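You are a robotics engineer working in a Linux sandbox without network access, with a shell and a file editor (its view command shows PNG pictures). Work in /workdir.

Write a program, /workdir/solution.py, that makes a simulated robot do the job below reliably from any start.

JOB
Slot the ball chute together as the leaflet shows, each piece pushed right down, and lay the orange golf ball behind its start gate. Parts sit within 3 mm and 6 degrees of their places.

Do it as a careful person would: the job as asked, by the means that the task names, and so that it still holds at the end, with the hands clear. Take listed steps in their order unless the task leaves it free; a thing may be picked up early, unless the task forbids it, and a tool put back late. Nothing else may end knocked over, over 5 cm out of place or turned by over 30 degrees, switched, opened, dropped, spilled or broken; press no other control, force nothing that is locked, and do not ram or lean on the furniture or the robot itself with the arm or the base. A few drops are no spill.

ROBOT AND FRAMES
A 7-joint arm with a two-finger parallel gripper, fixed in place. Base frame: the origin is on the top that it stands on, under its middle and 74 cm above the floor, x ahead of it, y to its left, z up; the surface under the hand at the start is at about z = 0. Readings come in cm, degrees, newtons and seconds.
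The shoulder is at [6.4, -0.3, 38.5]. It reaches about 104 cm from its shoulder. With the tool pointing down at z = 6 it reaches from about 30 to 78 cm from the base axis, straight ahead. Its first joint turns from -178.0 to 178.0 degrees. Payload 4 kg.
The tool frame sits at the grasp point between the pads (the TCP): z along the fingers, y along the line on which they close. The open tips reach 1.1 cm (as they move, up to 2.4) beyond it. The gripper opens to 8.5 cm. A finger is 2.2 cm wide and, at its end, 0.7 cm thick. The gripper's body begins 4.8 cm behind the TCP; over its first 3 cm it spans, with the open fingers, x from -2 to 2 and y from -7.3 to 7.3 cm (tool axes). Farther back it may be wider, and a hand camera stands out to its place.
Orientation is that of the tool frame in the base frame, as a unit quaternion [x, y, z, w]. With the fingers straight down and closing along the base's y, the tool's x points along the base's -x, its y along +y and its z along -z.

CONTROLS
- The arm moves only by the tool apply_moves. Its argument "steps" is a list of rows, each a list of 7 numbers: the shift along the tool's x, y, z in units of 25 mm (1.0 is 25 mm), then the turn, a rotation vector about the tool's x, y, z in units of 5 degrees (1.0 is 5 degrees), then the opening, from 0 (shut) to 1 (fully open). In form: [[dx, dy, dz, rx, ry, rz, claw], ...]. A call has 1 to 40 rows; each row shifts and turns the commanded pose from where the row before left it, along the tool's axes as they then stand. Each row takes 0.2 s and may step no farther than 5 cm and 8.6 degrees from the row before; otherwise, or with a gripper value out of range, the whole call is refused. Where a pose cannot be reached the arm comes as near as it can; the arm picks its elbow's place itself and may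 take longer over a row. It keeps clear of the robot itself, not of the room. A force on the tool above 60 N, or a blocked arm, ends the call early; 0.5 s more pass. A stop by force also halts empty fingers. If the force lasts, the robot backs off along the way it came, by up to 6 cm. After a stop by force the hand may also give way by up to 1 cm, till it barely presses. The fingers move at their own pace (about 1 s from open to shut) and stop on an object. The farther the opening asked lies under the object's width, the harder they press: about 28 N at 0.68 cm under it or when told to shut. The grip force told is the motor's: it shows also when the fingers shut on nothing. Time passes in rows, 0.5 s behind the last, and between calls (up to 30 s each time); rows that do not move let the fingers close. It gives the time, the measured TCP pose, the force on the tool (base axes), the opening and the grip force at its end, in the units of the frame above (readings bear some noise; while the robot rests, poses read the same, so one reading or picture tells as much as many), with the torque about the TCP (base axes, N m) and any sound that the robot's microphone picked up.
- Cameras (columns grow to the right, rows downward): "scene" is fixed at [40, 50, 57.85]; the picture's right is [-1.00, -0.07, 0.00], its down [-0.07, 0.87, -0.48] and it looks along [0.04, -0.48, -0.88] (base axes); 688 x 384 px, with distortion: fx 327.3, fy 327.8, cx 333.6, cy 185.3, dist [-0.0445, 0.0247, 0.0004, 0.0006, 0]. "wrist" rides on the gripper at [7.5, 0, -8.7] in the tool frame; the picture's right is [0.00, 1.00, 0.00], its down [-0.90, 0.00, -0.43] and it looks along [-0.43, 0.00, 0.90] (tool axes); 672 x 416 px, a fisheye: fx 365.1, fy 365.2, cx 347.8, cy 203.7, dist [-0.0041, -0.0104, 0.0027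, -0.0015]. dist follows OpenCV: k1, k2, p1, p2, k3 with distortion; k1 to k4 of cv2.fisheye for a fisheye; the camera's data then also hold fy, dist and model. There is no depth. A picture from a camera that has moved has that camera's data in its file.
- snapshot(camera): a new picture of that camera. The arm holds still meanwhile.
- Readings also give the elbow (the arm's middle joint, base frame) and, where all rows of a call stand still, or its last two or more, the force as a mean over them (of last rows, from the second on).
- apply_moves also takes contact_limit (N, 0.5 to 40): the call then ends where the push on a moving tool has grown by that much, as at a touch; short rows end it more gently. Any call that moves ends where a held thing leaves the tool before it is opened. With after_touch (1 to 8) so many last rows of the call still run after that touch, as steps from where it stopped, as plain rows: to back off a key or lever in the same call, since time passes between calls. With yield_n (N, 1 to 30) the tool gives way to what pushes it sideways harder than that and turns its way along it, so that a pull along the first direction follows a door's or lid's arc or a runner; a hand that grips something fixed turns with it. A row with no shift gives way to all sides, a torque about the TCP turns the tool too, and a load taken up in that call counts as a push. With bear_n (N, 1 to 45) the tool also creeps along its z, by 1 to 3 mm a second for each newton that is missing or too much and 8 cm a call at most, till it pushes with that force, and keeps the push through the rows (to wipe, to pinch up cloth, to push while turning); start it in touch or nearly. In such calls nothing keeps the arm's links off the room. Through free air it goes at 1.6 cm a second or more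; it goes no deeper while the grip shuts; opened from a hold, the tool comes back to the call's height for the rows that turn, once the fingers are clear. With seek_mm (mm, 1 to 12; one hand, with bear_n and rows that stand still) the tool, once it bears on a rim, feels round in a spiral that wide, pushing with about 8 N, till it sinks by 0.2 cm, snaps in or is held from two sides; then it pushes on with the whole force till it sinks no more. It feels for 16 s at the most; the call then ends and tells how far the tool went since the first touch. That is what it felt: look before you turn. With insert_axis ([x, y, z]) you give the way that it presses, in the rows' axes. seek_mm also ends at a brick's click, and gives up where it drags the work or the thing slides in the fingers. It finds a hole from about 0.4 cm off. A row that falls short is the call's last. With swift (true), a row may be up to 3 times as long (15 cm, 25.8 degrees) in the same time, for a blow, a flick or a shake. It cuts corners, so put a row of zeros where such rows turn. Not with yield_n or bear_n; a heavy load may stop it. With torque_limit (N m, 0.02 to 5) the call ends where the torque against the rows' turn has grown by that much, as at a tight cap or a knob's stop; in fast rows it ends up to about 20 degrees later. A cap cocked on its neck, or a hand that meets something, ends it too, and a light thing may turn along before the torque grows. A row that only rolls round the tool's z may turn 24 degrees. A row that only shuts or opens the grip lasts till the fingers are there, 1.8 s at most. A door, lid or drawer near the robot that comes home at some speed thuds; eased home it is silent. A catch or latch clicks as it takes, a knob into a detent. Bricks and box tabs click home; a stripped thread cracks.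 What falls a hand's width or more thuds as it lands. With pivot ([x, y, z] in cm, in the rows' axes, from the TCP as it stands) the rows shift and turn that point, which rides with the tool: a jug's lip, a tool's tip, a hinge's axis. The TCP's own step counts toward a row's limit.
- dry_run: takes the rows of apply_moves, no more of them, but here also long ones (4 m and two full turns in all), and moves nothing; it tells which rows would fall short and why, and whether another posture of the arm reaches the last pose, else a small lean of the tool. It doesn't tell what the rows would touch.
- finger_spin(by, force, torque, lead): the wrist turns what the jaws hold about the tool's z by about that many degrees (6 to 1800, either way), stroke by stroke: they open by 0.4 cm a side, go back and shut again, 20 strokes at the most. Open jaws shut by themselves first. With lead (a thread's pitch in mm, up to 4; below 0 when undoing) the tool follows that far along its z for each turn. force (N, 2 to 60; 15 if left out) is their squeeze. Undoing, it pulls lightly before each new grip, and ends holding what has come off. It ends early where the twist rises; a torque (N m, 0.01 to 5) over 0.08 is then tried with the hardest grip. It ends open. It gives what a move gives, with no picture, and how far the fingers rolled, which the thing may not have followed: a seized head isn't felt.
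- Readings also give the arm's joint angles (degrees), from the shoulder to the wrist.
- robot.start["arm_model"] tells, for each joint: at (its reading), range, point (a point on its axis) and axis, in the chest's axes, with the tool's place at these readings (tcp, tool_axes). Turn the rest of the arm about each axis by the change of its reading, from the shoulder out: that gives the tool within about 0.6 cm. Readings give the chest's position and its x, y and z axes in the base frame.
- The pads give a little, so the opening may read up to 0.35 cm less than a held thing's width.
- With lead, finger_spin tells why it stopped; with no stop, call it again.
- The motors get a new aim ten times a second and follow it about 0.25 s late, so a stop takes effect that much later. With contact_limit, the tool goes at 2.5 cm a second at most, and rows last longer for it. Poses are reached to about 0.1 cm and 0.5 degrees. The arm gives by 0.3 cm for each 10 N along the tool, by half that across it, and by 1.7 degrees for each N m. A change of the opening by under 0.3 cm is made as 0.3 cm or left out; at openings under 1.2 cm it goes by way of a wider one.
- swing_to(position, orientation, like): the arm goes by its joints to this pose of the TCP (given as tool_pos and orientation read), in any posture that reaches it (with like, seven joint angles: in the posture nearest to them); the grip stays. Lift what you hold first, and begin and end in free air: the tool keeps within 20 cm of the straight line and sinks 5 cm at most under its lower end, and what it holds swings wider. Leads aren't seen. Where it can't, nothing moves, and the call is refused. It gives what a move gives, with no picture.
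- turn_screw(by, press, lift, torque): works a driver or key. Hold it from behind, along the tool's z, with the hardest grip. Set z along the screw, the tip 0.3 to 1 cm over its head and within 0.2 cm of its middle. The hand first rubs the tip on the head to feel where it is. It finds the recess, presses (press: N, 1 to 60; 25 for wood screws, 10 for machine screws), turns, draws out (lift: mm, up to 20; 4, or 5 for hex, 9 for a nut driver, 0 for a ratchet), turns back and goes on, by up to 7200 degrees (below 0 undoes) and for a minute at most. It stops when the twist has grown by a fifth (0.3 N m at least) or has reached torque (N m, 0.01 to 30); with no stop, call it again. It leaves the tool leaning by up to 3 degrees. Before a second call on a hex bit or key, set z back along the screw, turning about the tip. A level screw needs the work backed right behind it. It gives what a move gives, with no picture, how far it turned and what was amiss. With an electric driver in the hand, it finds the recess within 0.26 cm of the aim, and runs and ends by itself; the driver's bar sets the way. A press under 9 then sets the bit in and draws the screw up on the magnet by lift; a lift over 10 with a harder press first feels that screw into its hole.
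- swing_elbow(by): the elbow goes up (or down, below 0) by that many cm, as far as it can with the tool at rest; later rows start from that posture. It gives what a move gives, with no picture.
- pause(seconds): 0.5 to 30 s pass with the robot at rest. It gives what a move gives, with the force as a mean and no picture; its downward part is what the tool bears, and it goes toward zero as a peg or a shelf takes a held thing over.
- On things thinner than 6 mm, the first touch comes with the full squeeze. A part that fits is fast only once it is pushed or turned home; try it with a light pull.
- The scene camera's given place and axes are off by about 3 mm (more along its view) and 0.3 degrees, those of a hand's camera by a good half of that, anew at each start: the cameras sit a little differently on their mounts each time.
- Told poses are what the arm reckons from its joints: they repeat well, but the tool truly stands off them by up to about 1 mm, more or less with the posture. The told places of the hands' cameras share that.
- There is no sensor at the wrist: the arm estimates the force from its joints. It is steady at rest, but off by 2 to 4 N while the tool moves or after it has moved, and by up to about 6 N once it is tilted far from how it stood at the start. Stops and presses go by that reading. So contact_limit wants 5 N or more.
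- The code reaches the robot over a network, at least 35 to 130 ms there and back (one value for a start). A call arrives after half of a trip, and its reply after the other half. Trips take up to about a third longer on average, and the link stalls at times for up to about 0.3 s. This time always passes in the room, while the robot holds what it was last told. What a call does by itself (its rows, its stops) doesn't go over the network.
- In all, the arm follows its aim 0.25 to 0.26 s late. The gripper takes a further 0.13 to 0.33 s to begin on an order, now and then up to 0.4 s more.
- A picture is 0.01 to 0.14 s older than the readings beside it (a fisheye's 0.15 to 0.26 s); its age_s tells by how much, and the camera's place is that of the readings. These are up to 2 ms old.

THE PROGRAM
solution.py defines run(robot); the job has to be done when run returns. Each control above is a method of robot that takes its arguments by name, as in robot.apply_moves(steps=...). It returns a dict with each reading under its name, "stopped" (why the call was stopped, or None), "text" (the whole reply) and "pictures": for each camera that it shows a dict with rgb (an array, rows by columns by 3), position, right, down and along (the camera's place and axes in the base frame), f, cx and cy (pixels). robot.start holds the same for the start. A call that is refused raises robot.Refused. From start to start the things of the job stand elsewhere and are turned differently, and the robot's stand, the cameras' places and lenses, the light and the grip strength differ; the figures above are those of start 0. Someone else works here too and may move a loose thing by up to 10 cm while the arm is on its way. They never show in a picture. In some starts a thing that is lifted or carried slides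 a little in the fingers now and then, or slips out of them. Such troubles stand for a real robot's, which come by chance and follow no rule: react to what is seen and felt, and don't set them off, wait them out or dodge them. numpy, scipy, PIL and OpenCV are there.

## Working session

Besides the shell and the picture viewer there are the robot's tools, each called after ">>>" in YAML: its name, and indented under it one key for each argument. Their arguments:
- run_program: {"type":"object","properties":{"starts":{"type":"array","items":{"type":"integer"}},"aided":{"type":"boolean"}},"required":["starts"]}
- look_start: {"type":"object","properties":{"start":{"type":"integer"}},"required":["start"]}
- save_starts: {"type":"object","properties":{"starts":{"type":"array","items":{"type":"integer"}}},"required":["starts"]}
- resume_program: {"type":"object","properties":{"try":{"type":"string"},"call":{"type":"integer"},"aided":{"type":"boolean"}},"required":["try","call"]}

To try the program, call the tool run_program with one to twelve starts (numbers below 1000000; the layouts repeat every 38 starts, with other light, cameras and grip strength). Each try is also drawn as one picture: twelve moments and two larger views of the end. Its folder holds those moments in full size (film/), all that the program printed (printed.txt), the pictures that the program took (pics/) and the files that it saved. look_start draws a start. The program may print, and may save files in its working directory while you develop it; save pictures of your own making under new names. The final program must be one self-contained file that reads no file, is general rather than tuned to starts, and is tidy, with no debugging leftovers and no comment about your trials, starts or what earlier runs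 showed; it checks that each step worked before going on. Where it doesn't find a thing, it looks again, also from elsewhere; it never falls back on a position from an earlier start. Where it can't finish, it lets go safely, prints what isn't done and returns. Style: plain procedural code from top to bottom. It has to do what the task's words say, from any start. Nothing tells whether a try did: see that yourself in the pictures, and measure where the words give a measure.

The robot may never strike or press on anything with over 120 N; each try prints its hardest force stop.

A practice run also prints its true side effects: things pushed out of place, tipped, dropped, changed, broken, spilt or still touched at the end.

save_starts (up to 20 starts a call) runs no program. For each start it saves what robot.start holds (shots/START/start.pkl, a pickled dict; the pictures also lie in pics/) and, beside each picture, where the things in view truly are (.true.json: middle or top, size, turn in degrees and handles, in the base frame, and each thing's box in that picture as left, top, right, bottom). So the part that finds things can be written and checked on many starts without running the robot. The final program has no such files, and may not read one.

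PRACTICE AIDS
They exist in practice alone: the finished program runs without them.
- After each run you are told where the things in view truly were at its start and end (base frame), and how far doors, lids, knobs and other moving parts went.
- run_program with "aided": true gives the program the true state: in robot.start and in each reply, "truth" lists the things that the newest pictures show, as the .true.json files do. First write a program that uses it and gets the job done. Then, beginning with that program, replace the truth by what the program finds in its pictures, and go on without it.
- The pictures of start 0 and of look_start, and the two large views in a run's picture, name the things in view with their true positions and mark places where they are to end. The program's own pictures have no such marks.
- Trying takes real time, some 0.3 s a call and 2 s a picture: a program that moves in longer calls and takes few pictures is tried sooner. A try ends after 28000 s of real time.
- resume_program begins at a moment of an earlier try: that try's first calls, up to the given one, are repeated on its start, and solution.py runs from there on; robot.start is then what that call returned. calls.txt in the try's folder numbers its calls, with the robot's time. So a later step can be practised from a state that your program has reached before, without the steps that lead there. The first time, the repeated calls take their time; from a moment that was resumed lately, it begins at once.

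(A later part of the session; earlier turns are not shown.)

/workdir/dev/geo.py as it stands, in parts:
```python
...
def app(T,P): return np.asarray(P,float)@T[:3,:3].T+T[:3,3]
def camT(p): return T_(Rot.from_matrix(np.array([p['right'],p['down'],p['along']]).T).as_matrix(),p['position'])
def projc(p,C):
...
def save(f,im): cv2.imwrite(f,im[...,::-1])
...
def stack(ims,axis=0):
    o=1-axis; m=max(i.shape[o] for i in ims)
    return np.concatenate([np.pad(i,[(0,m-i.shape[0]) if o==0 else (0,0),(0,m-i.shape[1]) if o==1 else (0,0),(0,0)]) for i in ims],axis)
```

```bash
cd /workdir; mkdir -p src; cat > src/a_geometry.py <<'E'
"""Slots the ball chute together and lays the golf ball behind its start gate.

Lengths are in cm and angles in degrees. A pose is a 4 x 4 matrix in the robot's base frame.
"""
import cv2
import numpy as np
from scipy.optimize import minimize
from scipy.spatial.transform import Rotation

inv, norm = np.linalg.inv, np.linalg.norm
X, Y, Z = np.eye(3)


# ---------------------------------------------------------------- poses

def shift(x, y, z):
    pose = np.eye(4)
    pose[:3, 3] = x, y, z
    return pose


def turn(axis, degrees):
    pose = np.eye(4)
    pose[:3, :3] = Rotation.from_rotvec(np.radians(degrees) * np.asarray(axis, float)).as_matrix()
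    return pose


def raised(pose, height):
    return shift(0, 0, height) @ pose


def turned_about(pose, point, axis, degrees):
    return shift(*point) @ turn(axis, degrees) @ shift(*-point) @ pose


def placed(pose, points):
    return np.asarray(points, float) @ pose[:3, :3].T + pose[:3, 3]


def turn_between(first, second):
    """The rotation vector, in base axes, that leads from the first pose to the second."""
    return np.degrees(Rotation.from_matrix(second[:3, :3] @ first[:3, :3].T).as_rotvec())


def unit(vectors):
    return vectors / (norm(vectors, axis=-1, keepdims=True) + 1e-12)


def heading(vector):
    return np.degrees(np.arctan2(vector[1], vector[0]))


def wrapped(degrees):
    return (degrees + 180) % 360 - 180


# ---------------------------------------------------------------- the kit's shapes

CELL = 0.05


def rectangle(x, y, length, width):
    return [(x + i * length / 2, y + j * width / 2) for i, j in ((-1, -1), (1, -1), (1, 1), (-1, 1))]


def mirrored(half):
    return half + [(-x, y) for x, y in reversed(half)]


def slot(x, mouth_in, floor, mouth_out, way):
    """A chamfered slot at x, for an outline that runs along +x (way 1) or -x (way -1)."""
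    lead = 0.4 * np.sign(floor - mouth_in)
    return [(x - 0.53 * way, mouth_in), (x - 0.33 * way, mouth_in + lead), (x - 0.33 * way, floor),
            (x + 0.33 * way, floor), (x + 0.33 * way, mouth_out + lead), (x + 0.53 * way, mouth_out)]


def chevron(x):
    return [(x, 0), (x - 1.78, 1.28), (x - 1.9, 1.12), (x - 0.34, 0), (x - 1.9, -1.12), (x - 1.78, -1.28)]


def ring_edges(ring, z, face, hole):
    """Short pieces of a ring's edges, each as its two ends and the normals of its face and wall."""
    ring = np.array([(x, y, z) for x, y in ring])
    if (cv2.contourArea(ring[:, :2].astype(np.float32), True) > 0) == hole:
        ring = ring[::-1]
    edges = []
    for a, b in zip(ring, np.roll(ring, -1, 0)):
        length, along = norm(b - a), unit(b - a)
        if length > 0.55:
            cuts = np.linspace(0.15, length - 0.15, int(np.ceil(length / 1.1)) + 1)
            edges += [(a + s * along, a + t * along, face * Z, np.cross(along, Z)) for s, t in zip(cuts, cuts[1:])]
    return edges


def make_shape(slabs, marks=()):
    """A shape of slabs (rings, low z, high z), outline first; marks are printed on the first slab."""
    edges, fields = [], []
    for rings, low, high in slabs:
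        corner = np.min(rings[0], 0) - 2
        inside = np.zeros(((np.max(rings[0], 0) + 2 - corner) / CELL).astype(int)[::-1], np.uint8)
        for k, ring in enumerate(rings):
            edges += ring_edges(ring, high, 1, k > 0) + ring_edges(ring, low, -1, k > 0)
            cv2.fillPoly(inside, [np.round((np.array(ring) - corner) / CELL).astype(np.int32)], int(k == 0))
        field = cv2.distanceTransform(1 - inside, cv2.DIST_L2, 5) - cv2.distanceTransform(inside, cv2.DIST_L2, 5)
        fields.append((corner, (field + 0.5) * CELL, low, high))
    printed = [edge[:3] + (Z,) for ring in marks for edge in ring_edges(ring, slabs[0][2], 1, True)]
    return {"slabs": slabs, "fields": fields, "marks": marks, "edges": np.array(edges + printed)}


def distance_to(name, pose, points):
    """How far points lie outside a thing (below 0: inside); exact only within 2 cm."""
    local = placed(inv(pose), points)
    nearest = np.inf
    for corner, field, low, high in SHAPES[name]["fields"]:
        cell = np.clip(np.round((local[..., :2] - corner) / CELL).astype(int), 0, np.array(field.shape[::-1]) - 1)
        across = np.maximum(low - local[..., 2], local[..., 2] - high)
        nearest = np.minimum(nearest, np.maximum(field[cell[..., 1], cell[..., 0]], across))
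    return nearest


CARD = 0.6
SLOPE = 20.0
BALL_RADIUS = 2.135
SIDE_Y = 2.85
BOARD_TOP = 0.6
BASE_THICKNESS = 1.8

# Upright pieces have x across, y up and z through the card; the bed has x downhill from its hole.
TALL_BRACE = mirrored([(1.8, -1.1), (2.0, -0.7), (2.0, 0), (4.6, 0), (4.6, 7.22), *slot(SIDE_Y, 7.22, 3.62, 7.22, -1),
                       (1.0, 7.22), (1.0, 10.0), (0.8, 10.4)])
SHORT_BRACE = mirrored([(1.0, -1.1), (1.2, -0.7), (1.2, 0), (4.6, 0), (4.6, 3.02), *slot(SIDE_Y, 3.02, 1.52, 3.02, -1)])
GATE = mirrored([(3.2, 1.44), (3.2, 0.4), (3.4, 0), (4.6, 0), (4.6, 4.4), (3.4, 5.8)])
SIDE = [(-11, 0), *slot(-8.5, 0, 3.62, 0, 1), *slot(3, 0, 1.52, 0, 1), (11.5, 0), (11.5, 2.4),
        *slot(-0.78, 6.68, 5.63, 7.06, -1), (-11, 10.59)]
BED = [rectangle(9.45, 0, 23.7, 4.5), rectangle(0, 0, 0.95, 2.1)]

# The work board's rack slots: x, y, length and the height of their mouths over the table.
RACK_SLOTS = {"tall brace": (-9, -9, 4.1, 2.2), "short brace": (-3, -9, 2.5, 2.2), "gate": (3, -9, 9.3, 2.2),
              "first side": (-18.5, 0, 22.6, 2.6), "second side": (-23.5, 0, 22.6, 2.6)}
SLOT_RINGS = [rectangle(x, y, 0.68, length) for x, y, length, _ in RACK_SLOTS.values()]

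SHAPES = {
    "board": make_shape([([rectangle(0, 0, 54, 30)], 0, BOARD_TOP),
                         ([rectangle(0.25, -9, 23.5, 10.4)] + SLOT_RINGS[:3], BOARD_TOP, 2.2),
                         ([rectangle(-21, 0, 9, 24.5)] + SLOT_RINGS[3:], BOARD_TOP, 2.6),
                         ([rectangle(21.5, -6.5, 6.5, 1.2)], BOARD_TOP, 2.0),
                         ([rectangle(21.5, 6.5, 6.5, 1.2)], BOARD_TOP, 2.0)]),
    "base": make_shape([([rectangle(0, 0, 27, 10.4), rectangle(-8.5, 0, 0.68, 4.08), rectangle(3, 0, 0.68, 2.48)],
                         -BASE_THICKNESS, 0)], [rectangle(12.4, 0, 0.8, 10.4)]),
    "bed": make_shape([(BED, -CARD / 2, CARD / 2)], [chevron(x) for x in (11.15, 14.95, 18.75)]),
    "tall brace": make_shape([([TALL_BRACE], -CARD / 2, CARD / 2)]),
    "short brace": make_shape([([SHORT_BRACE], -CARD / 2, CARD / 2)]),
    "first side": make_shape([([SIDE], -CARD / 2, CARD / 2)]),
    "second side": make_shape([([SIDE], -CARD / 2, CARD / 2)]),
    "gate": make_shape([([GATE], -CARD / 2, CARD / 2)]),
}

ALONG = turn(X, 90)
ACROSS = turn(Z, -90) @ ALONG

# Where the leaflet puts the pieces, in its order, from the middle of the base's top (x toward the red line).
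SEATS = {"tall brace": shift(-8.5, 0, 0) @ ACROSS,
         "short brace": shift(3, 0, 0) @ ACROSS,
         "bed": shift(-8.5, 0, 7.65) @ turn(Y, SLOPE),
         "first side": shift(0, SIDE_Y, 0) @ ALONG,
         "second side": shift(0, -SIDE_Y, 0) @ ALONG,
         "gate": shift(-0.78, 0, 4.2) @ ACROSS}

# How the work board's racks and battens hold the pieces.
RACKED = {"tall brace": shift(-9, -9, 2.2) @ ACROSS,
          "short brace": shift(-3, -9, 2.2) @ ACROSS,
          "bed": shift(21.5, 9.45, 2.3) @ turn(Z, -90),
          "first side": shift(-18.5, 0.25, 1.0) @ ACROSS,
          "second side": shift(-23.5, 0.25, 1.0) @ ACROSS,
          "gate": shift(3, -9, 1.0) @ ACROSS}


# ---------------------------------------------------------------- the hand's shape

FULL_OPENING = 8.53


def tip_reach(opening):
    """How far the finger tips stand beyond the TCP; they swing on a parallel linkage."""
    return np.sqrt(5.71 ** 2 - (opening / 2 - 0.49) ** 2) - 3.25


def finger_boxes(opening):
    """Pairs of opposite corners, in the tool frame, of boxes round the fingers."""
    y, tip = opening / 2, tip_reach(opening)
    boxes = np.array([[(-1.1, y, tip - 3.8), (1.1, y + 0.75, tip)],
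                      [(-0.8, y, tip - 3.8), (0.8, y + 1.4, tip - 0.7)],
                      [(-1.4, y, tip - 5.6), (1.4, y + 2.7, tip - 3.7)],
                      [(-1.9, y + 0.3, -5.0), (1.9, y / 2 + 5.1, tip - 4.7)]])
    return np.concatenate([boxes, boxes * (1, -1, 1)])


E
cat > src/b_vision.py <<'E'
# ---------------------------------------------------------------- pictures

def make_view(picture, tool=None, opening=None):
    """A picture made ready for measuring. The tool's pose and opening are given for the wrist camera."""
    camera = shift(*picture["position"])
    axes = np.array([picture["right"], picture["down"], picture["along"]]).T
    camera[:3, :3] = Rotation.from_matrix(axes).as_matrix()
    image = cv2.GaussianBlur(np.asarray(picture["rgb"], np.float32), (0, 0), 0.6)
    view = {"lens": picture, "camera": camera, "tool": tool, "image": image * 180 / np.percentile(image, 95)}
    covered = np.ones(image.shape[:2], np.uint8)
    covered[1:-1, 1:-1] = 0
    if tool is not None:
        for box in finger_boxes(opening):
            corners = np.stack(np.meshgrid(*box.T), -1).reshape(-1, 3)
            pixels = lens_pixels(picture, placed(inv(camera) @ tool, corners))
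            cv2.fillConvexPoly(covered, cv2.convexHull(pixels.astype(np.int32)), 1)
    view["free"] = 1 - cv2.dilate(covered, np.ones((11, 11), np.uint8))
    return view


def lens_pixels(lens, points):
    """Pixels of points that are given in the camera's own axes."""
    x, y, z = np.moveaxis(points, -1, 0)
    k = lens["dist"]
    if lens["model"] == "fisheye":
        radius = np.hypot(x, y) + 1e-9
        angle = np.arctan2(radius, z)
        s = np.minimum(angle, 1.3) ** 2
        scale = angle * (1 + s * (k[0] + s * (k[1] + s * (k[2] + s * k[3])))) / radius
        u, v = x * scale, y * scale
    else:
        x, y = x / np.maximum(z, 1), y / np.maximum(z, 1)
        s = np.minimum(x * x + y * y, 3)
        scale = 1 + s * (k[0] + s * (k[1] + s * k[4]))
        u = x * scale + 2 * k[2] * x * y + k[3] * (s + 2 * x * x)
        v = y * scale + 2 * k[3] * x * y + k[2] * (s + 2 * y * y)
    return np.stack([lens["f"] * u + lens["cx"], lens["fy"] * v + lens["cy"]], -1)


def camera_of(job, view):
    """The camera's pose, with the wrist camera's measured mounting error taken out."""
    return view["camera"] if view["tool"] is None else view["camera"] @ job["mount"]


def pixels_of(job, view, points):
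    return lens_pixels(view["lens"], placed(inv(camera_of(job, view)), points))


def rays_of(view, pixels):
    """Lines of sight through pixels, in the camera's own axes, with z = 1."""
    lens = view["lens"]
    matrix = np.array([[lens["f"], 0, lens["cx"]], [0, lens["fy"], lens["cy"]], [0, 0, 1]], float)
    undistort = cv2.fisheye.undistortPoints if lens["model"] == "fisheye" else cv2.undistortPoints
    flat = undistort(np.array(pixels, float).reshape(-1, 1, 2), matrix, np.array(lens["dist"], float))[:, 0]
    return np.column_stack([flat, np.ones(len(flat))])


def sample(image, pixels):
    """The image's values at an array of pixels; 0 outside it."""
    flat = np.clip(pixels, -9, 9999).reshape(-1, 2).astype(np.float32)
    padded = np.pad(flat, ((0, 1024 - len(flat) % 1024), (0, 0))).reshape(-1, 1024, 2)
    values = cv2.remap(image, padded, None, cv2.INTER_LINEAR)
    return values.reshape(-1, *image.shape[2:])[:len(flat)].reshape(pixels.shape[:-1] + image.shape[2:])


def in_sight(job, view, name, pose, points):
    """Which points of a thing are in the picture, with no finger or known thing before them."""
    seen = sample(view["free"], pixels_of(job, view, points)) > 0
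    toward = unit(camera_of(job, view)[:3, 3] - points)
    steps = np.arange(0.25, 14, 0.25)[:, None]
    for other, place in {**job["poses"], name: pose}.items():
        if other in SHAPES and seen.any():
            line = points[seen, None] + toward[seen, None] * steps
            margin = -0.04 if other == name else np.minimum(0.12, steps[:, 0] * 0.2 - 0.08)
            seen[seen] = (distance_to(other, place, line) > margin).all(1)
    return seen


# ---------------------------------------------------------------- fitting shapes to edges

def visible_edges(job, view, name, pose):
    """The ends, in the thing's own frame, of those of its edges that the view should show."""
    edges = SHAPES[name]["edges"]
    middle = edges[:, :2].mean(1)
    toward = unit(placed(inv(pose), camera_of(job, view)[:3, 3]) - middle)
    face, wall = (edges[:, 2] * toward).sum(1), (edges[:, 3] * toward).sum(1)
    keep = face > 0.15
    if name in SEATS:
        keep |= (wall > 0.3) & (face < 0.03)
    keep[keep] = in_sight(job, view, name, pose, placed(pose, middle[keep]))
    return edges[keep, :2]


def measure_edges(job, view, ends, radius):
    """For each edge: its normal in the picture, the way in pixels to the edge found there, and its contrast."""
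    share = np.linspace(0, 1, 7)[:, None]
    pixels = pixels_of(job, view, ends[:, :1] * (1 - share) + ends[:, 1:] * share)
    normal = unit(pixels[:, -1] - pixels[:, 0])[:, ::-1] * (1, -1)
    steps = np.arange(-radius - 1, radius + 1.1, 0.5)
    profile = sample(view["image"], pixels[:, :, None] + normal[:, None, None] * steps[:, None]).mean(1)
    slope = norm(profile[:, 2:] - profile[:, :-2], axis=-1)
    before, peak, after = slope[:, :-2], slope[:, 1:-1], slope[:, 2:]
    merit = np.sqrt(peak) * ((peak >= before) & (peak > after)) * np.exp(-(steps[2:-2] / radius) ** 2)
    best = np.arange(len(ends)), merit.argmax(1)
    fine = 0.25 * (after - before)[best] / np.maximum((2 * peak - before - after)[best], 1e-6)
    return normal, steps[2:-2][best[1]] + np.clip(fine, -0.25, 0.25), peak[best] * (merit[best] > 0)


def edge_equations(job, view, pose, edges, radius):
    """Weighted rows that tie the edges' misses to small moves of the thing and of the camera."""
    camera = camera_of(job, view)
    ends = placed(pose, edges)
    normal, miss, contrast = measure_edges(job, view, ends, radius)
    points = ends.mean(1)
    local = placed(inv(camera), points)
    moved = lens_pixels(view["lens"], local[:, None] + 0.01 * np.eye(3)) - lens_pixels(view["lens"], local)[:, None]
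    rate = (moved * normal[:, None]).sum(-1) / 0.01
    base_rate = rate @ camera[:3, :3].T
    of_thing = np.hstack([base_rate, np.radians(np.cross(points - pose[:3, 3], base_rate))])
    of_camera = -np.hstack([rate, np.radians(np.cross(local, rate))])
    weight = np.clip((contrast - 3) / 12, 0, 1) / np.sqrt(1 + (4 * miss / radius) ** 2)
    return of_thing * weight[:, None], of_camera * weight[:, None], miss * weight


def nudged(pose, step):
    return shift(*step[:3]) @ turned_about(pose, pose[:3, 3], step[3:], 1)


def fit_pose(job, views, name, pose, spread, radii=(5, 3, 2, 2)):
    """Draws a thing's pose onto the edges in the views. spread: the doubt in its shift and turn (base axes)."""
    total = np.zeros(6)
    for k, radius in enumerate(radii):
        if k % 2 == 0:
            edges = [visible_edges(job, view, name, pose) for view in views]
        rows, misses = [np.diag(1 / np.array(spread))], [-total / spread]
        for view, seen in zip(views, edges):
            of_thing, _, miss = edge_equations(job, view, pose, seen, radius)
            rows.append(of_thing)
            misses.append(miss)
        step = np.linalg.lstsq(np.vstack(rows), np.concatenate(misses), rcond=None)[0]
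        pose, total = nudged(pose, step), total + step
    return pose


def support(job, views, name, pose):
    """The share of a thing's edges that the views show just where this pose puts them."""
    found = []
    for view in views:
        _, miss, contrast = measure_edges(job, view, placed(pose, visible_edges(job, view, name, pose)), 4)
        found += list((abs(miss) < 1.2) & (contrast > 5))
    return sum(found) / max(len(found), 12)


LEVEL = (0.5, 0.5, 0.1, 0.05, 0.05, 2.0)


def calibrate_mount(job, views):
    """Fits the board, the base and the wrist camera's mounting error to views from several sides."""
    spread = np.array(LEVEL + LEVEL + (0.2, 0.2, 0.3, 0.3, 0.3, 0.3))
    total = np.zeros(18)
    for radius in (8, 6, 4, 3, 2, 2):
        rows, misses = [np.diag(1 / spread)], [-total / spread]
        for view in views:
            for k, name in enumerate(("board", "base")):
                pose = job["poses"][name]
                of_thing, of_camera, miss = edge_equations(job, view, pose, visible_edges(job, view, name, pose), radius)
                rows.append(np.hstack([of_thing * (k == 0), of_thing * (k == 1), of_camera]))
                misses.append(miss)
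        step = np.linalg.lstsq(np.vstack(rows), np.concatenate(misses), rcond=None)[0]
        total += step
        job["poses"]["board"] = nudged(job["poses"]["board"], step[:6])
        job["poses"]["base"] = nudged(job["poses"]["base"], step[6:12])
        job["mount"] = job["mount"] @ nudged(np.eye(4), step[12:])


E
cat > dev/viz.py <<'E'
import numpy as np, cv2, sys, glob, pickle, time
sys.path.insert(0,'/workdir/dev')
import geo
from geo import stack, save
np.set_printoptions(suppress=True,floatmode='fixed',precision=2,linewidth=200)
exec(''.join(open(f).read() for f in sorted(glob.glob('/workdir/src/*.py'))))
def overlay(job,view,poses=None,sc=2,mask=True):
    im=cv2.resize(np.clip(view['image']*1.2,0,255).astype(np.uint8),None,fx=sc,fy=sc,interpolation=cv2.INTER_CUBIC)
    for name,pose in (poses or job['poses']).items():
        if name not in SHAPES: continue
        e=placed(pose,visible_edges(job,view,name,pose))
        n,m,c=measure_edges(job,view,e,4)
        for (a,b),mm,cc in zip((pixels_of(job,view,e)+.5)*sc-.5,m,c):
            cv2.line(im,tuple((a*16).astype(int)),tuple(((a*.3+b*.7)*16).astype(int)),(0,255,0) if abs(mm)<1.2 and cc>5 else (255,0,255),1,cv2.LINE_AA,4)
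    if mask:
        cs,_=cv2.findContours(view['free'],cv2.RETR_LIST,cv2.CHAIN_APPROX_SIMPLE); cv2.drawContours(im,[(c*sc).astype(np.int32) for c in cs],-1,(0,200,255),1)
    return im
def six(T,ref=np.eye(4)):
    E=inv(ref)@T; return np.r_[E[:3,3],turn_between(np.eye(4),E)]
E
cat > t2.py <<'E'
from dev.viz import *
K,V=pickle.load(open('runs/005_start16/views.pkl','rb'))
views=[make_view(p,T,8.5) for p,T in V]
B=K@shift(0,-5.5,0)
job={'mount':np.eye(4),'poses':{'board':B,'base':K@shift(0,0,2.4),**{n:B@T for n,T in RACKED.items()}}}
t=time.time();calibrate_mount(job,views);print(time.time()-t)
print(six(job['mount']),six(job['poses']['board'],K),six(job['poses']['base'],K))
for n in job['poses']:
    P=fit_pose(job,views,n,job['poses'][n],(1,1,1,5,5,5)); print(n,six(P,job['poses'][n]),support(job,views,n,P))
save('/tmp/a.png',stack([stack([overlay(job,views[i],sc=1.5) for i in r],1) for r in ((14,6),(9,12))]))
pickle.dump(job,open('/tmp/job16.pkl','wb'))
E
python3 t2.py
```

```text
1.138214349746704
[ 0.02  0.10  0.33 -0.06 -0.08 -0.19] [ 0.09 -5.57 -0.13 -0.12 -0.00  0.08] [ 0.11 -0.09  2.33  0.03 -0.02  0.05]
board [ 0.00  0.00  0.00 -0.08  0.01 -0.00] 0.7564382365779135
base [-0.00 -0.00 -0.00  0.12 -0.02 -0.00] 0.9990557129367328
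tall brace [ 0.07 -0.05 -0.16  0.52  0.13  0.04] 0.8402061855670103
short brace [ 0.07 -0.05 -0.16  1.95  0.08  0.27] 0.6828478964401294
bed [-0.02  0.08 -0.02  0.53 -0.19 -0.04] 0.8639240506329114
first side [ 0.05 -0.11 -0.08  0.02  0.09  0.01] 0.9128630705394191
second side [ 0.08 -0.09  0.03 -1.27  0.64  0.12] 0.8789954337899544
gate [ 0.05 -0.13 -0.05 -0.18  0.03 -0.04] 0.8345323741007195
```

View /tmp/a.png

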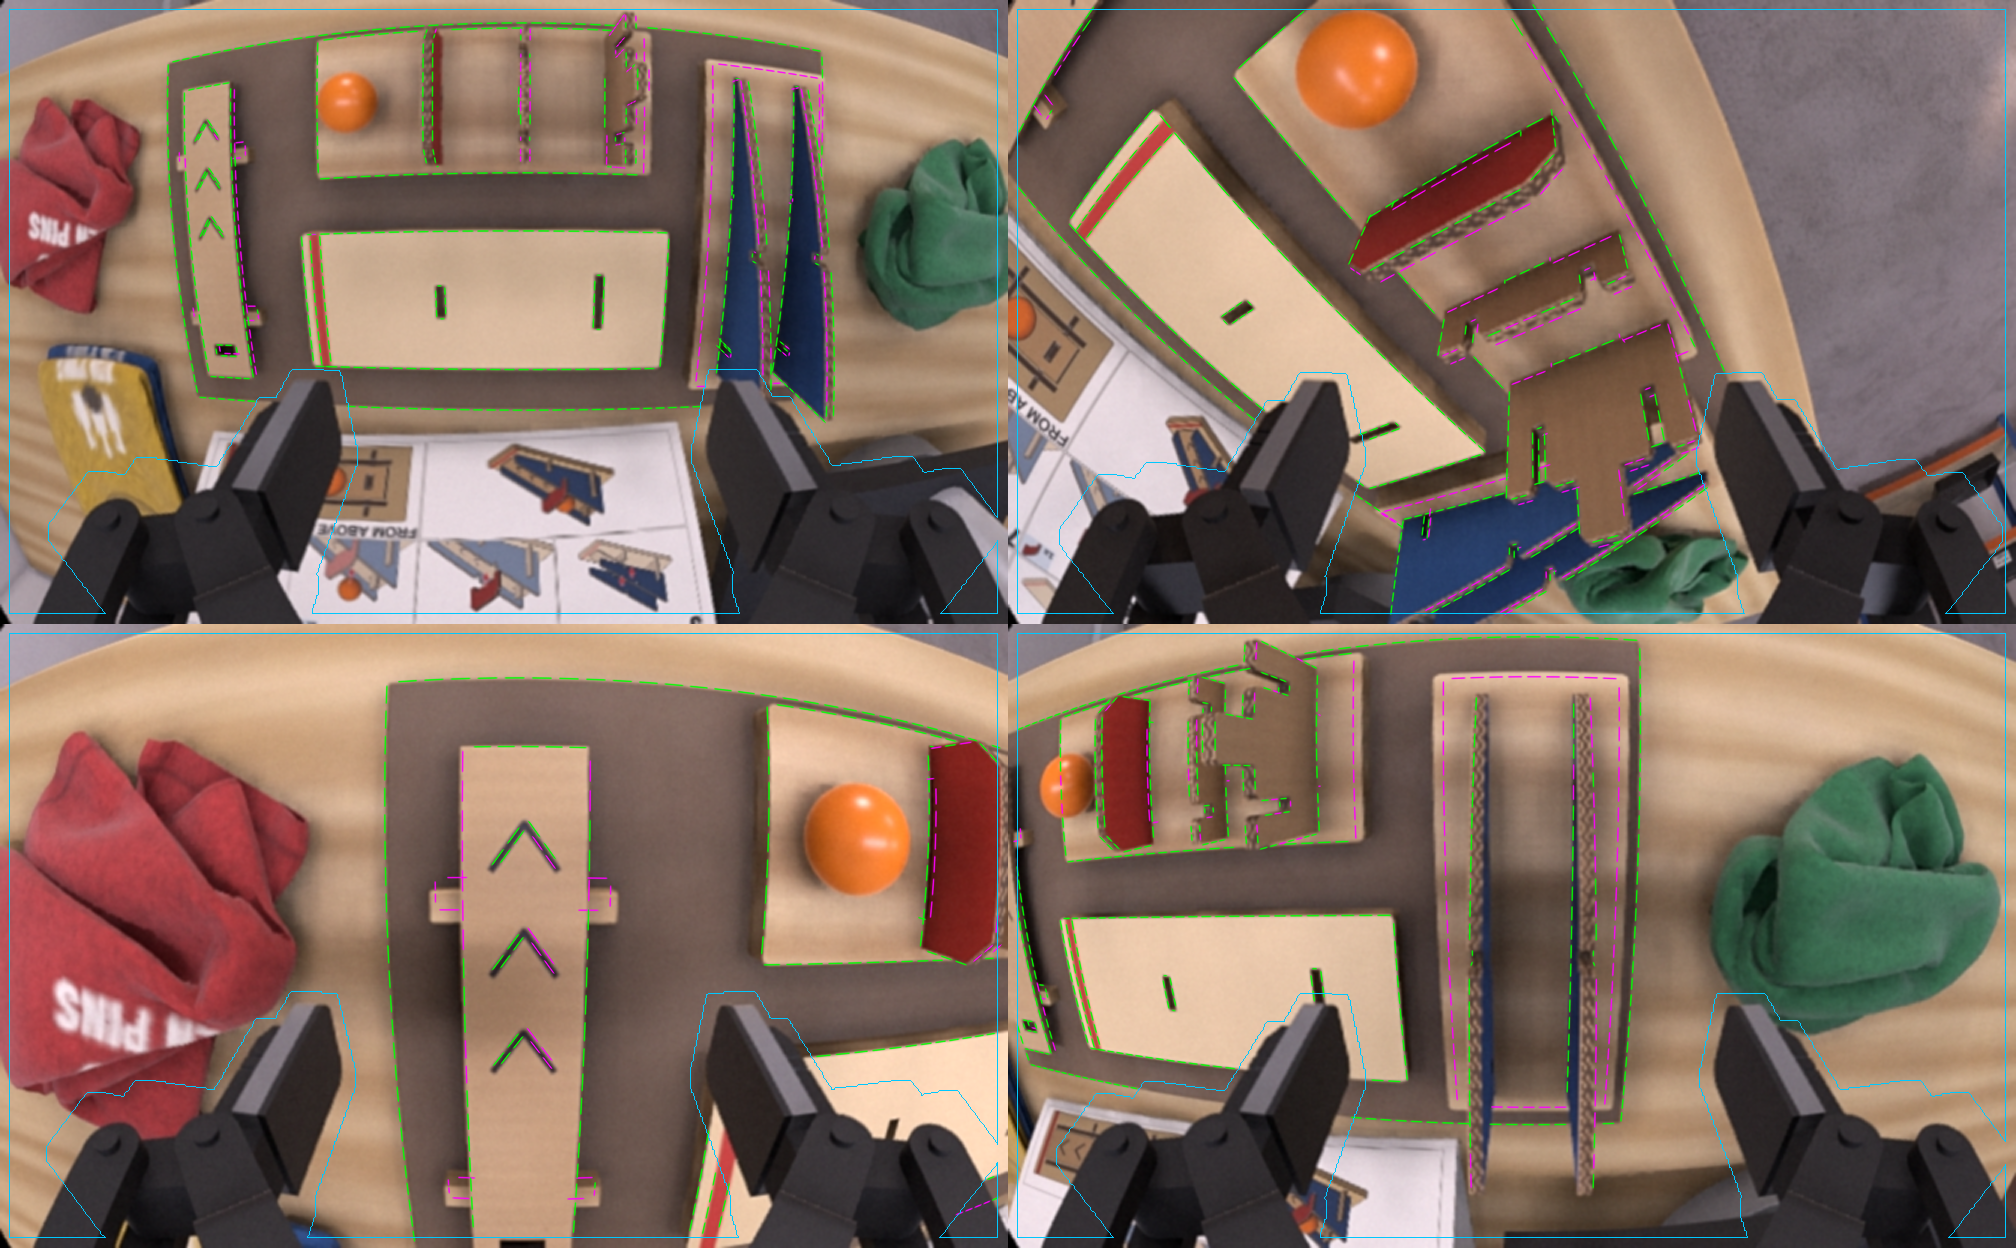

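```bash
cd /workdir && ls -la && ls src dev runs && wc -l src/* dev/*.py && cat src/a_geometry.py
```

```text
total 48
drwxr-xr-x  8 agent agent 4096 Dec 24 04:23 .
drwxr-xr-x 22 root  root  4096 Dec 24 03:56 ..
drwxr-xr-x  2 agent agent 4096 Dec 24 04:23 dev
drwxr-xr-x  2 agent agent 4096 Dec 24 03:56 pics
drwxr-xr-x 28 agent agent 4096 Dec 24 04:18 runs
drwxr-xr-x 40 agent agent 4096 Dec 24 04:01 shots
-rw-r--r--  1 agent agent 7356 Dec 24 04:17 solution.py
drwxr-xr-x  2 agent agent 4096 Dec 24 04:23 src
drwxr-xr-x  3 agent agent 4096 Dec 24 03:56 start0
-rw-r--r--  1 agent agent 1059 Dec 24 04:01 t1.py
-rw-r--r--  1 agent agent  673 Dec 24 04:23 t2.py
dev:
base.py
base2.py
base3.py
base4.py
geo.py
mont.py
slips.py
viz.py

runs:
003_start0
004_start1
005_start16
006_start1
007_start1
008_start16
009_start0
009_start10
009_start14
009_start2
009_start3
009_start5
009_start8
009_start9
010_start11
010_start12
010_start13
010_start15
010_start17
010_start18
010_start19
010_start20
010_start21
010_start4
010_start6
010_start7

src:
a_geometry.py
b_vision.py
  197 src/a_geometry.py
  175 src/b_vision.py
   56 dev/base.py
   16 dev/base2.py
   21 dev/base3.py
   51 dev/base4.py
   41 dev/geo.py
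    8 dev/mont.py
   16 dev/slips.py
   19 dev/viz.py
  600 total
"""Slots the ball chute together and lays the golf ball behind its start gate.

Lengths are in cm and angles in degrees. A pose is a 4 x 4 matrix in the robot's base frame.
"""
import cv2
import numpy as np
from scipy.optimize import minimize
from scipy.spatial.transform import Rotation

inv, norm = np.linalg.inv, np.linalg.norm
X, Y, Z = np.eye(3)


# ---------------------------------------------------------------- poses

def shift(x, y, z):
    pose = np.eye(4)
    pose[:3, 3] = x, y, z
    return pose


def turn(axis, degrees):
    pose = np.eye(4)
    pose[:3, :3] = Rotation.from_rotvec(np.radians(degrees) * np.asarray(axis, float)).as_matrix()
    return pose


def raised(pose, height):
    return shift(0, 0, height) @ pose


def turned_about(pose, point, axis, degrees):
    return shift(*point) @ turn(axis, degrees) @ shift(*-point) @ pose


def placed(pose, points):
    return np.asarray(points, float) @ pose[:3, :3].T + pose[:3, 3]


def turn_between(first, second):
    """The rotation vector, in base axes, that leads from the first pose to the second."""
    return np.degrees(Rotation.from_matrix(second[:3, :3] @ first[:3, :3].T).as_rotvec())


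def unit(vectors):
    return vectors / (norm(vectors, axis=-1, keepdims=True) + 1e-12)


def heading(vector):
    return np.degrees(np.arctan2(vector[1], vector[0]))


def wrapped(degrees):
    return (degrees + 180) % 360 - 180


# ---------------------------------------------------------------- the kit's shapes

CELL = 0.05


def rectangle(x, y, length, width):
    return [(x + i * length / 2, y + j * width / 2) for i, j in ((-1, -1), (1, -1), (1, 1), (-1, 1))]


def mirrored(half):
    return half + [(-x, y) for x, y in reversed(half)]


def slot(x, mouth_in, floor, mouth_out, way):
    """A chamfered slot at x, for an outline that runs along +x (way 1) or -x (way -1)."""
    lead = 0.4 * np.sign(floor - mouth_in)
    return [(x - 0.53 * way, mouth_in), (x - 0.33 * way, mouth_in + lead), (x - 0.33 * way, floor),
            (x + 0.33 * way, floor), (x + 0.33 * way, mouth_out + lead), (x + 0.53 * way, mouth_out)]


def chevron(x):
    return [(x, 0), (x - 1.78, 1.28), (x - 1.9, 1.12), (x - 0.34, 0), (x - 1.9, -1.12), (x - 1.78, -1.28)]


def ring_edges(ring, z, face, hole):
    """Short pieces of a ring's edges, each as its two ends and the normals of its face and wall."""
    ring = np.array([(x, y, z) for x, y in ring])
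    if (cv2.contourArea(ring[:, :2].astype(np.float32), True) > 0) == hole:
        ring = ring[::-1]
    edges = []
    for a, b in zip(ring, np.roll(ring, -1, 0)):
        length, along = norm(b - a), unit(b - a)
        if length > 0.55:
            cuts = np.linspace(0.15, length - 0.15, int(np.ceil(length / 1.1)) + 1)
            edges += [(a + s * along, a + t * along, face * Z, np.cross(along, Z)) for s, t in zip(cuts, cuts[1:])]
    return edges


def make_shape(slabs, marks=()):
    """A shape of slabs (rings, low z, high z), outline first; marks are printed on the first slab."""
    edges, fields = [], []
    for rings, low, high in slabs:
        corner = np.min(rings[0], 0) - 2
        inside = np.zeros(((np.max(rings[0], 0) + 2 - corner) / CELL).astype(int)[::-1], np.uint8)
        for k, ring in enumerate(rings):
            edges += ring_edges(ring, high, 1, k > 0) + ring_edges(ring, low, -1, k > 0)
            cv2.fillPoly(inside, [np.round((np.array(ring) - corner) / CELL).astype(np.int32)], int(k == 0))
        field = cv2.distanceTransform(1 - inside, cv2.DIST_L2, 5) - cv2.distanceTransform(inside, cv2.DIST_L2, 5)
        fields.append((corner, (field + 0.5) * CELL, low, high))
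    printed = [edge[:3] + (Z,) for ring in marks for edge in ring_edges(ring, slabs[0][2], 1, True)]
    return {"slabs": slabs, "fields": fields, "marks": marks, "edges": np.array(edges + printed)}


def distance_to(name, pose, points):
    """How far points lie outside a thing (below 0: inside); exact only within 2 cm."""
    local = placed(inv(pose), points)
    nearest = np.inf
    for corner, field, low, high in SHAPES[name]["fields"]:
        cell = np.clip(np.round((local[..., :2] - corner) / CELL).astype(int), 0, np.array(field.shape[::-1]) - 1)
        across = np.maximum(low - local[..., 2], local[..., 2] - high)
        nearest = np.minimum(nearest, np.maximum(field[cell[..., 1], cell[..., 0]], across))
    return nearest


CARD = 0.6
SLOPE = 20.0
BALL_RADIUS = 2.135
SIDE_Y = 2.85
BOARD_TOP = 0.6
BASE_THICKNESS = 1.8

# Upright pieces have x across, y up and z through the card; the bed has x downhill from its hole.
TALL_BRACE = mirrored([(1.8, -1.1), (2.0, -0.7), (2.0, 0), (4.6, 0), (4.6, 7.22), *slot(SIDE_Y, 7.22, 3.62, 7.22, -1),
                       (1.0, 7.22), (1.0, 10.0), (0.8, 10.4)])
SHORT_BRACE = mirrored([(1.0, -1.1), (1.2, -0.7), (1.2, 0), (4.6, 0), (4.6, 3.02), *slot(SIDE_Y, 3.02, 1.52, 3.02, -1)])
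GATE = mirrored([(3.2, 1.44), (3.2, 0.4), (3.4, 0), (4.6, 0), (4.6, 4.4), (3.4, 5.8)])
SIDE = [(-11, 0), *slot(-8.5, 0, 3.62, 0, 1), *slot(3, 0, 1.52, 0, 1), (11.5, 0), (11.5, 2.4),
        *slot(-0.78, 6.68, 5.63, 7.06, -1), (-11, 10.59)]
BED = [rectangle(9.45, 0, 23.7, 4.5), rectangle(0, 0, 0.95, 2.1)]

# The work board's rack slots: x, y, length and the height of their mouths over the table.
RACK_SLOTS = {"tall brace": (-9, -9, 4.1, 2.2), "short brace": (-3, -9, 2.5, 2.2), "gate": (3, -9, 9.3, 2.2),
              "first side": (-18.5, 0, 22.6, 2.6), "second side": (-23.5, 0, 22.6, 2.6)}
SLOT_RINGS = [rectangle(x, y, 0.68, length) for x, y, length, _ in RACK_SLOTS.values()]

SHAPES = {
    "board": make_shape([([rectangle(0, 0, 54, 30)], 0, BOARD_TOP),
                         ([rectangle(0.25, -9, 23.5, 10.4)] + SLOT_RINGS[:3], BOARD_TOP, 2.2),
                         ([rectangle(-21, 0, 9, 24.5)] + SLOT_RINGS[3:], BOARD_TOP, 2.6),
                         ([rectangle(21.5, -6.5, 6.5, 1.2)], BOARD_TOP, 2.0),
                         ([rectangle(21.5, 6.5, 6.5, 1.2)], BOARD_TOP, 2.0)]),
    "base": make_shape([([rectangle(0, 0, 27, 10.4), rectangle(-8.5, 0, 0.68, 4.08), rectangle(3, 0, 0.68, 2.48)],
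                         -BASE_THICKNESS, 0)], [rectangle(12.4, 0, 0.8, 10.4)]),
    "bed": make_shape([(BED, -CARD / 2, CARD / 2)], [chevron(x) for x in (11.15, 14.95, 18.75)]),
    "tall brace": make_shape([([TALL_BRACE], -CARD / 2, CARD / 2)]),
    "short brace": make_shape([([SHORT_BRACE], -CARD / 2, CARD / 2)]),
    "first side": make_shape([([SIDE], -CARD / 2, CARD / 2)]),
    "second side": make_shape([([SIDE], -CARD / 2, CARD / 2)]),
    "gate": make_shape([([GATE], -CARD / 2, CARD / 2)]),
}

ALONG = turn(X, 90)
ACROSS = turn(Z, -90) @ ALONG

# Where the leaflet puts the pieces, in its order, from the middle of the base's top (x toward the red line).
SEATS = {"tall brace": shift(-8.5, 0, 0) @ ACROSS,
         "short brace": shift(3, 0, 0) @ ACROSS,
         "bed": shift(-8.5, 0, 7.65) @ turn(Y, SLOPE),
         "first side": shift(0, SIDE_Y, 0) @ ALONG,
         "second side": shift(0, -SIDE_Y, 0) @ ALONG,
         "gate": shift(-0.78, 0, 4.2) @ ACROSS}

# How the work board's racks and battens hold the pieces.
RACKED = {"tall brace": shift(-9, -9, 2.2) @ ACROSS,
          "short brace": shift(-3, -9, 2.2) @ ACROSS,
          "bed": shift(21.5, 9.45, 2.3) @ turn(Z, -90),
          "first side": shift(-18.5, 0.25, 1.0) @ ACROSS,
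          "second side": shift(-23.5, 0.25, 1.0) @ ACROSS,
          "gate": shift(3, -9, 1.0) @ ACROSS}


# ---------------------------------------------------------------- the hand's shape

FULL_OPENING = 8.53


def tip_reach(opening):
    """How far the finger tips stand beyond the TCP; they swing on a parallel linkage."""
    return np.sqrt(5.71 ** 2 - (opening / 2 - 0.49) ** 2) - 3.25


def finger_boxes(opening):
    """Pairs of opposite corners, in the tool frame, of boxes round the fingers."""
    y, tip = opening / 2, tip_reach(opening)
    boxes = np.array([[(-1.1, y, tip - 3.8), (1.1, y + 0.75, tip)],
                      [(-0.8, y, tip - 3.8), (0.8, y + 1.4, tip - 0.7)],
                      [(-1.4, y, tip - 5.6), (1.4, y + 2.7, tip - 3.7)],
                      [(-1.9, y + 0.3, -5.0), (1.9, y / 2 + 5.1, tip - 4.7)]])
    return np.concatenate([boxes, boxes * (1, -1, 1)])
```

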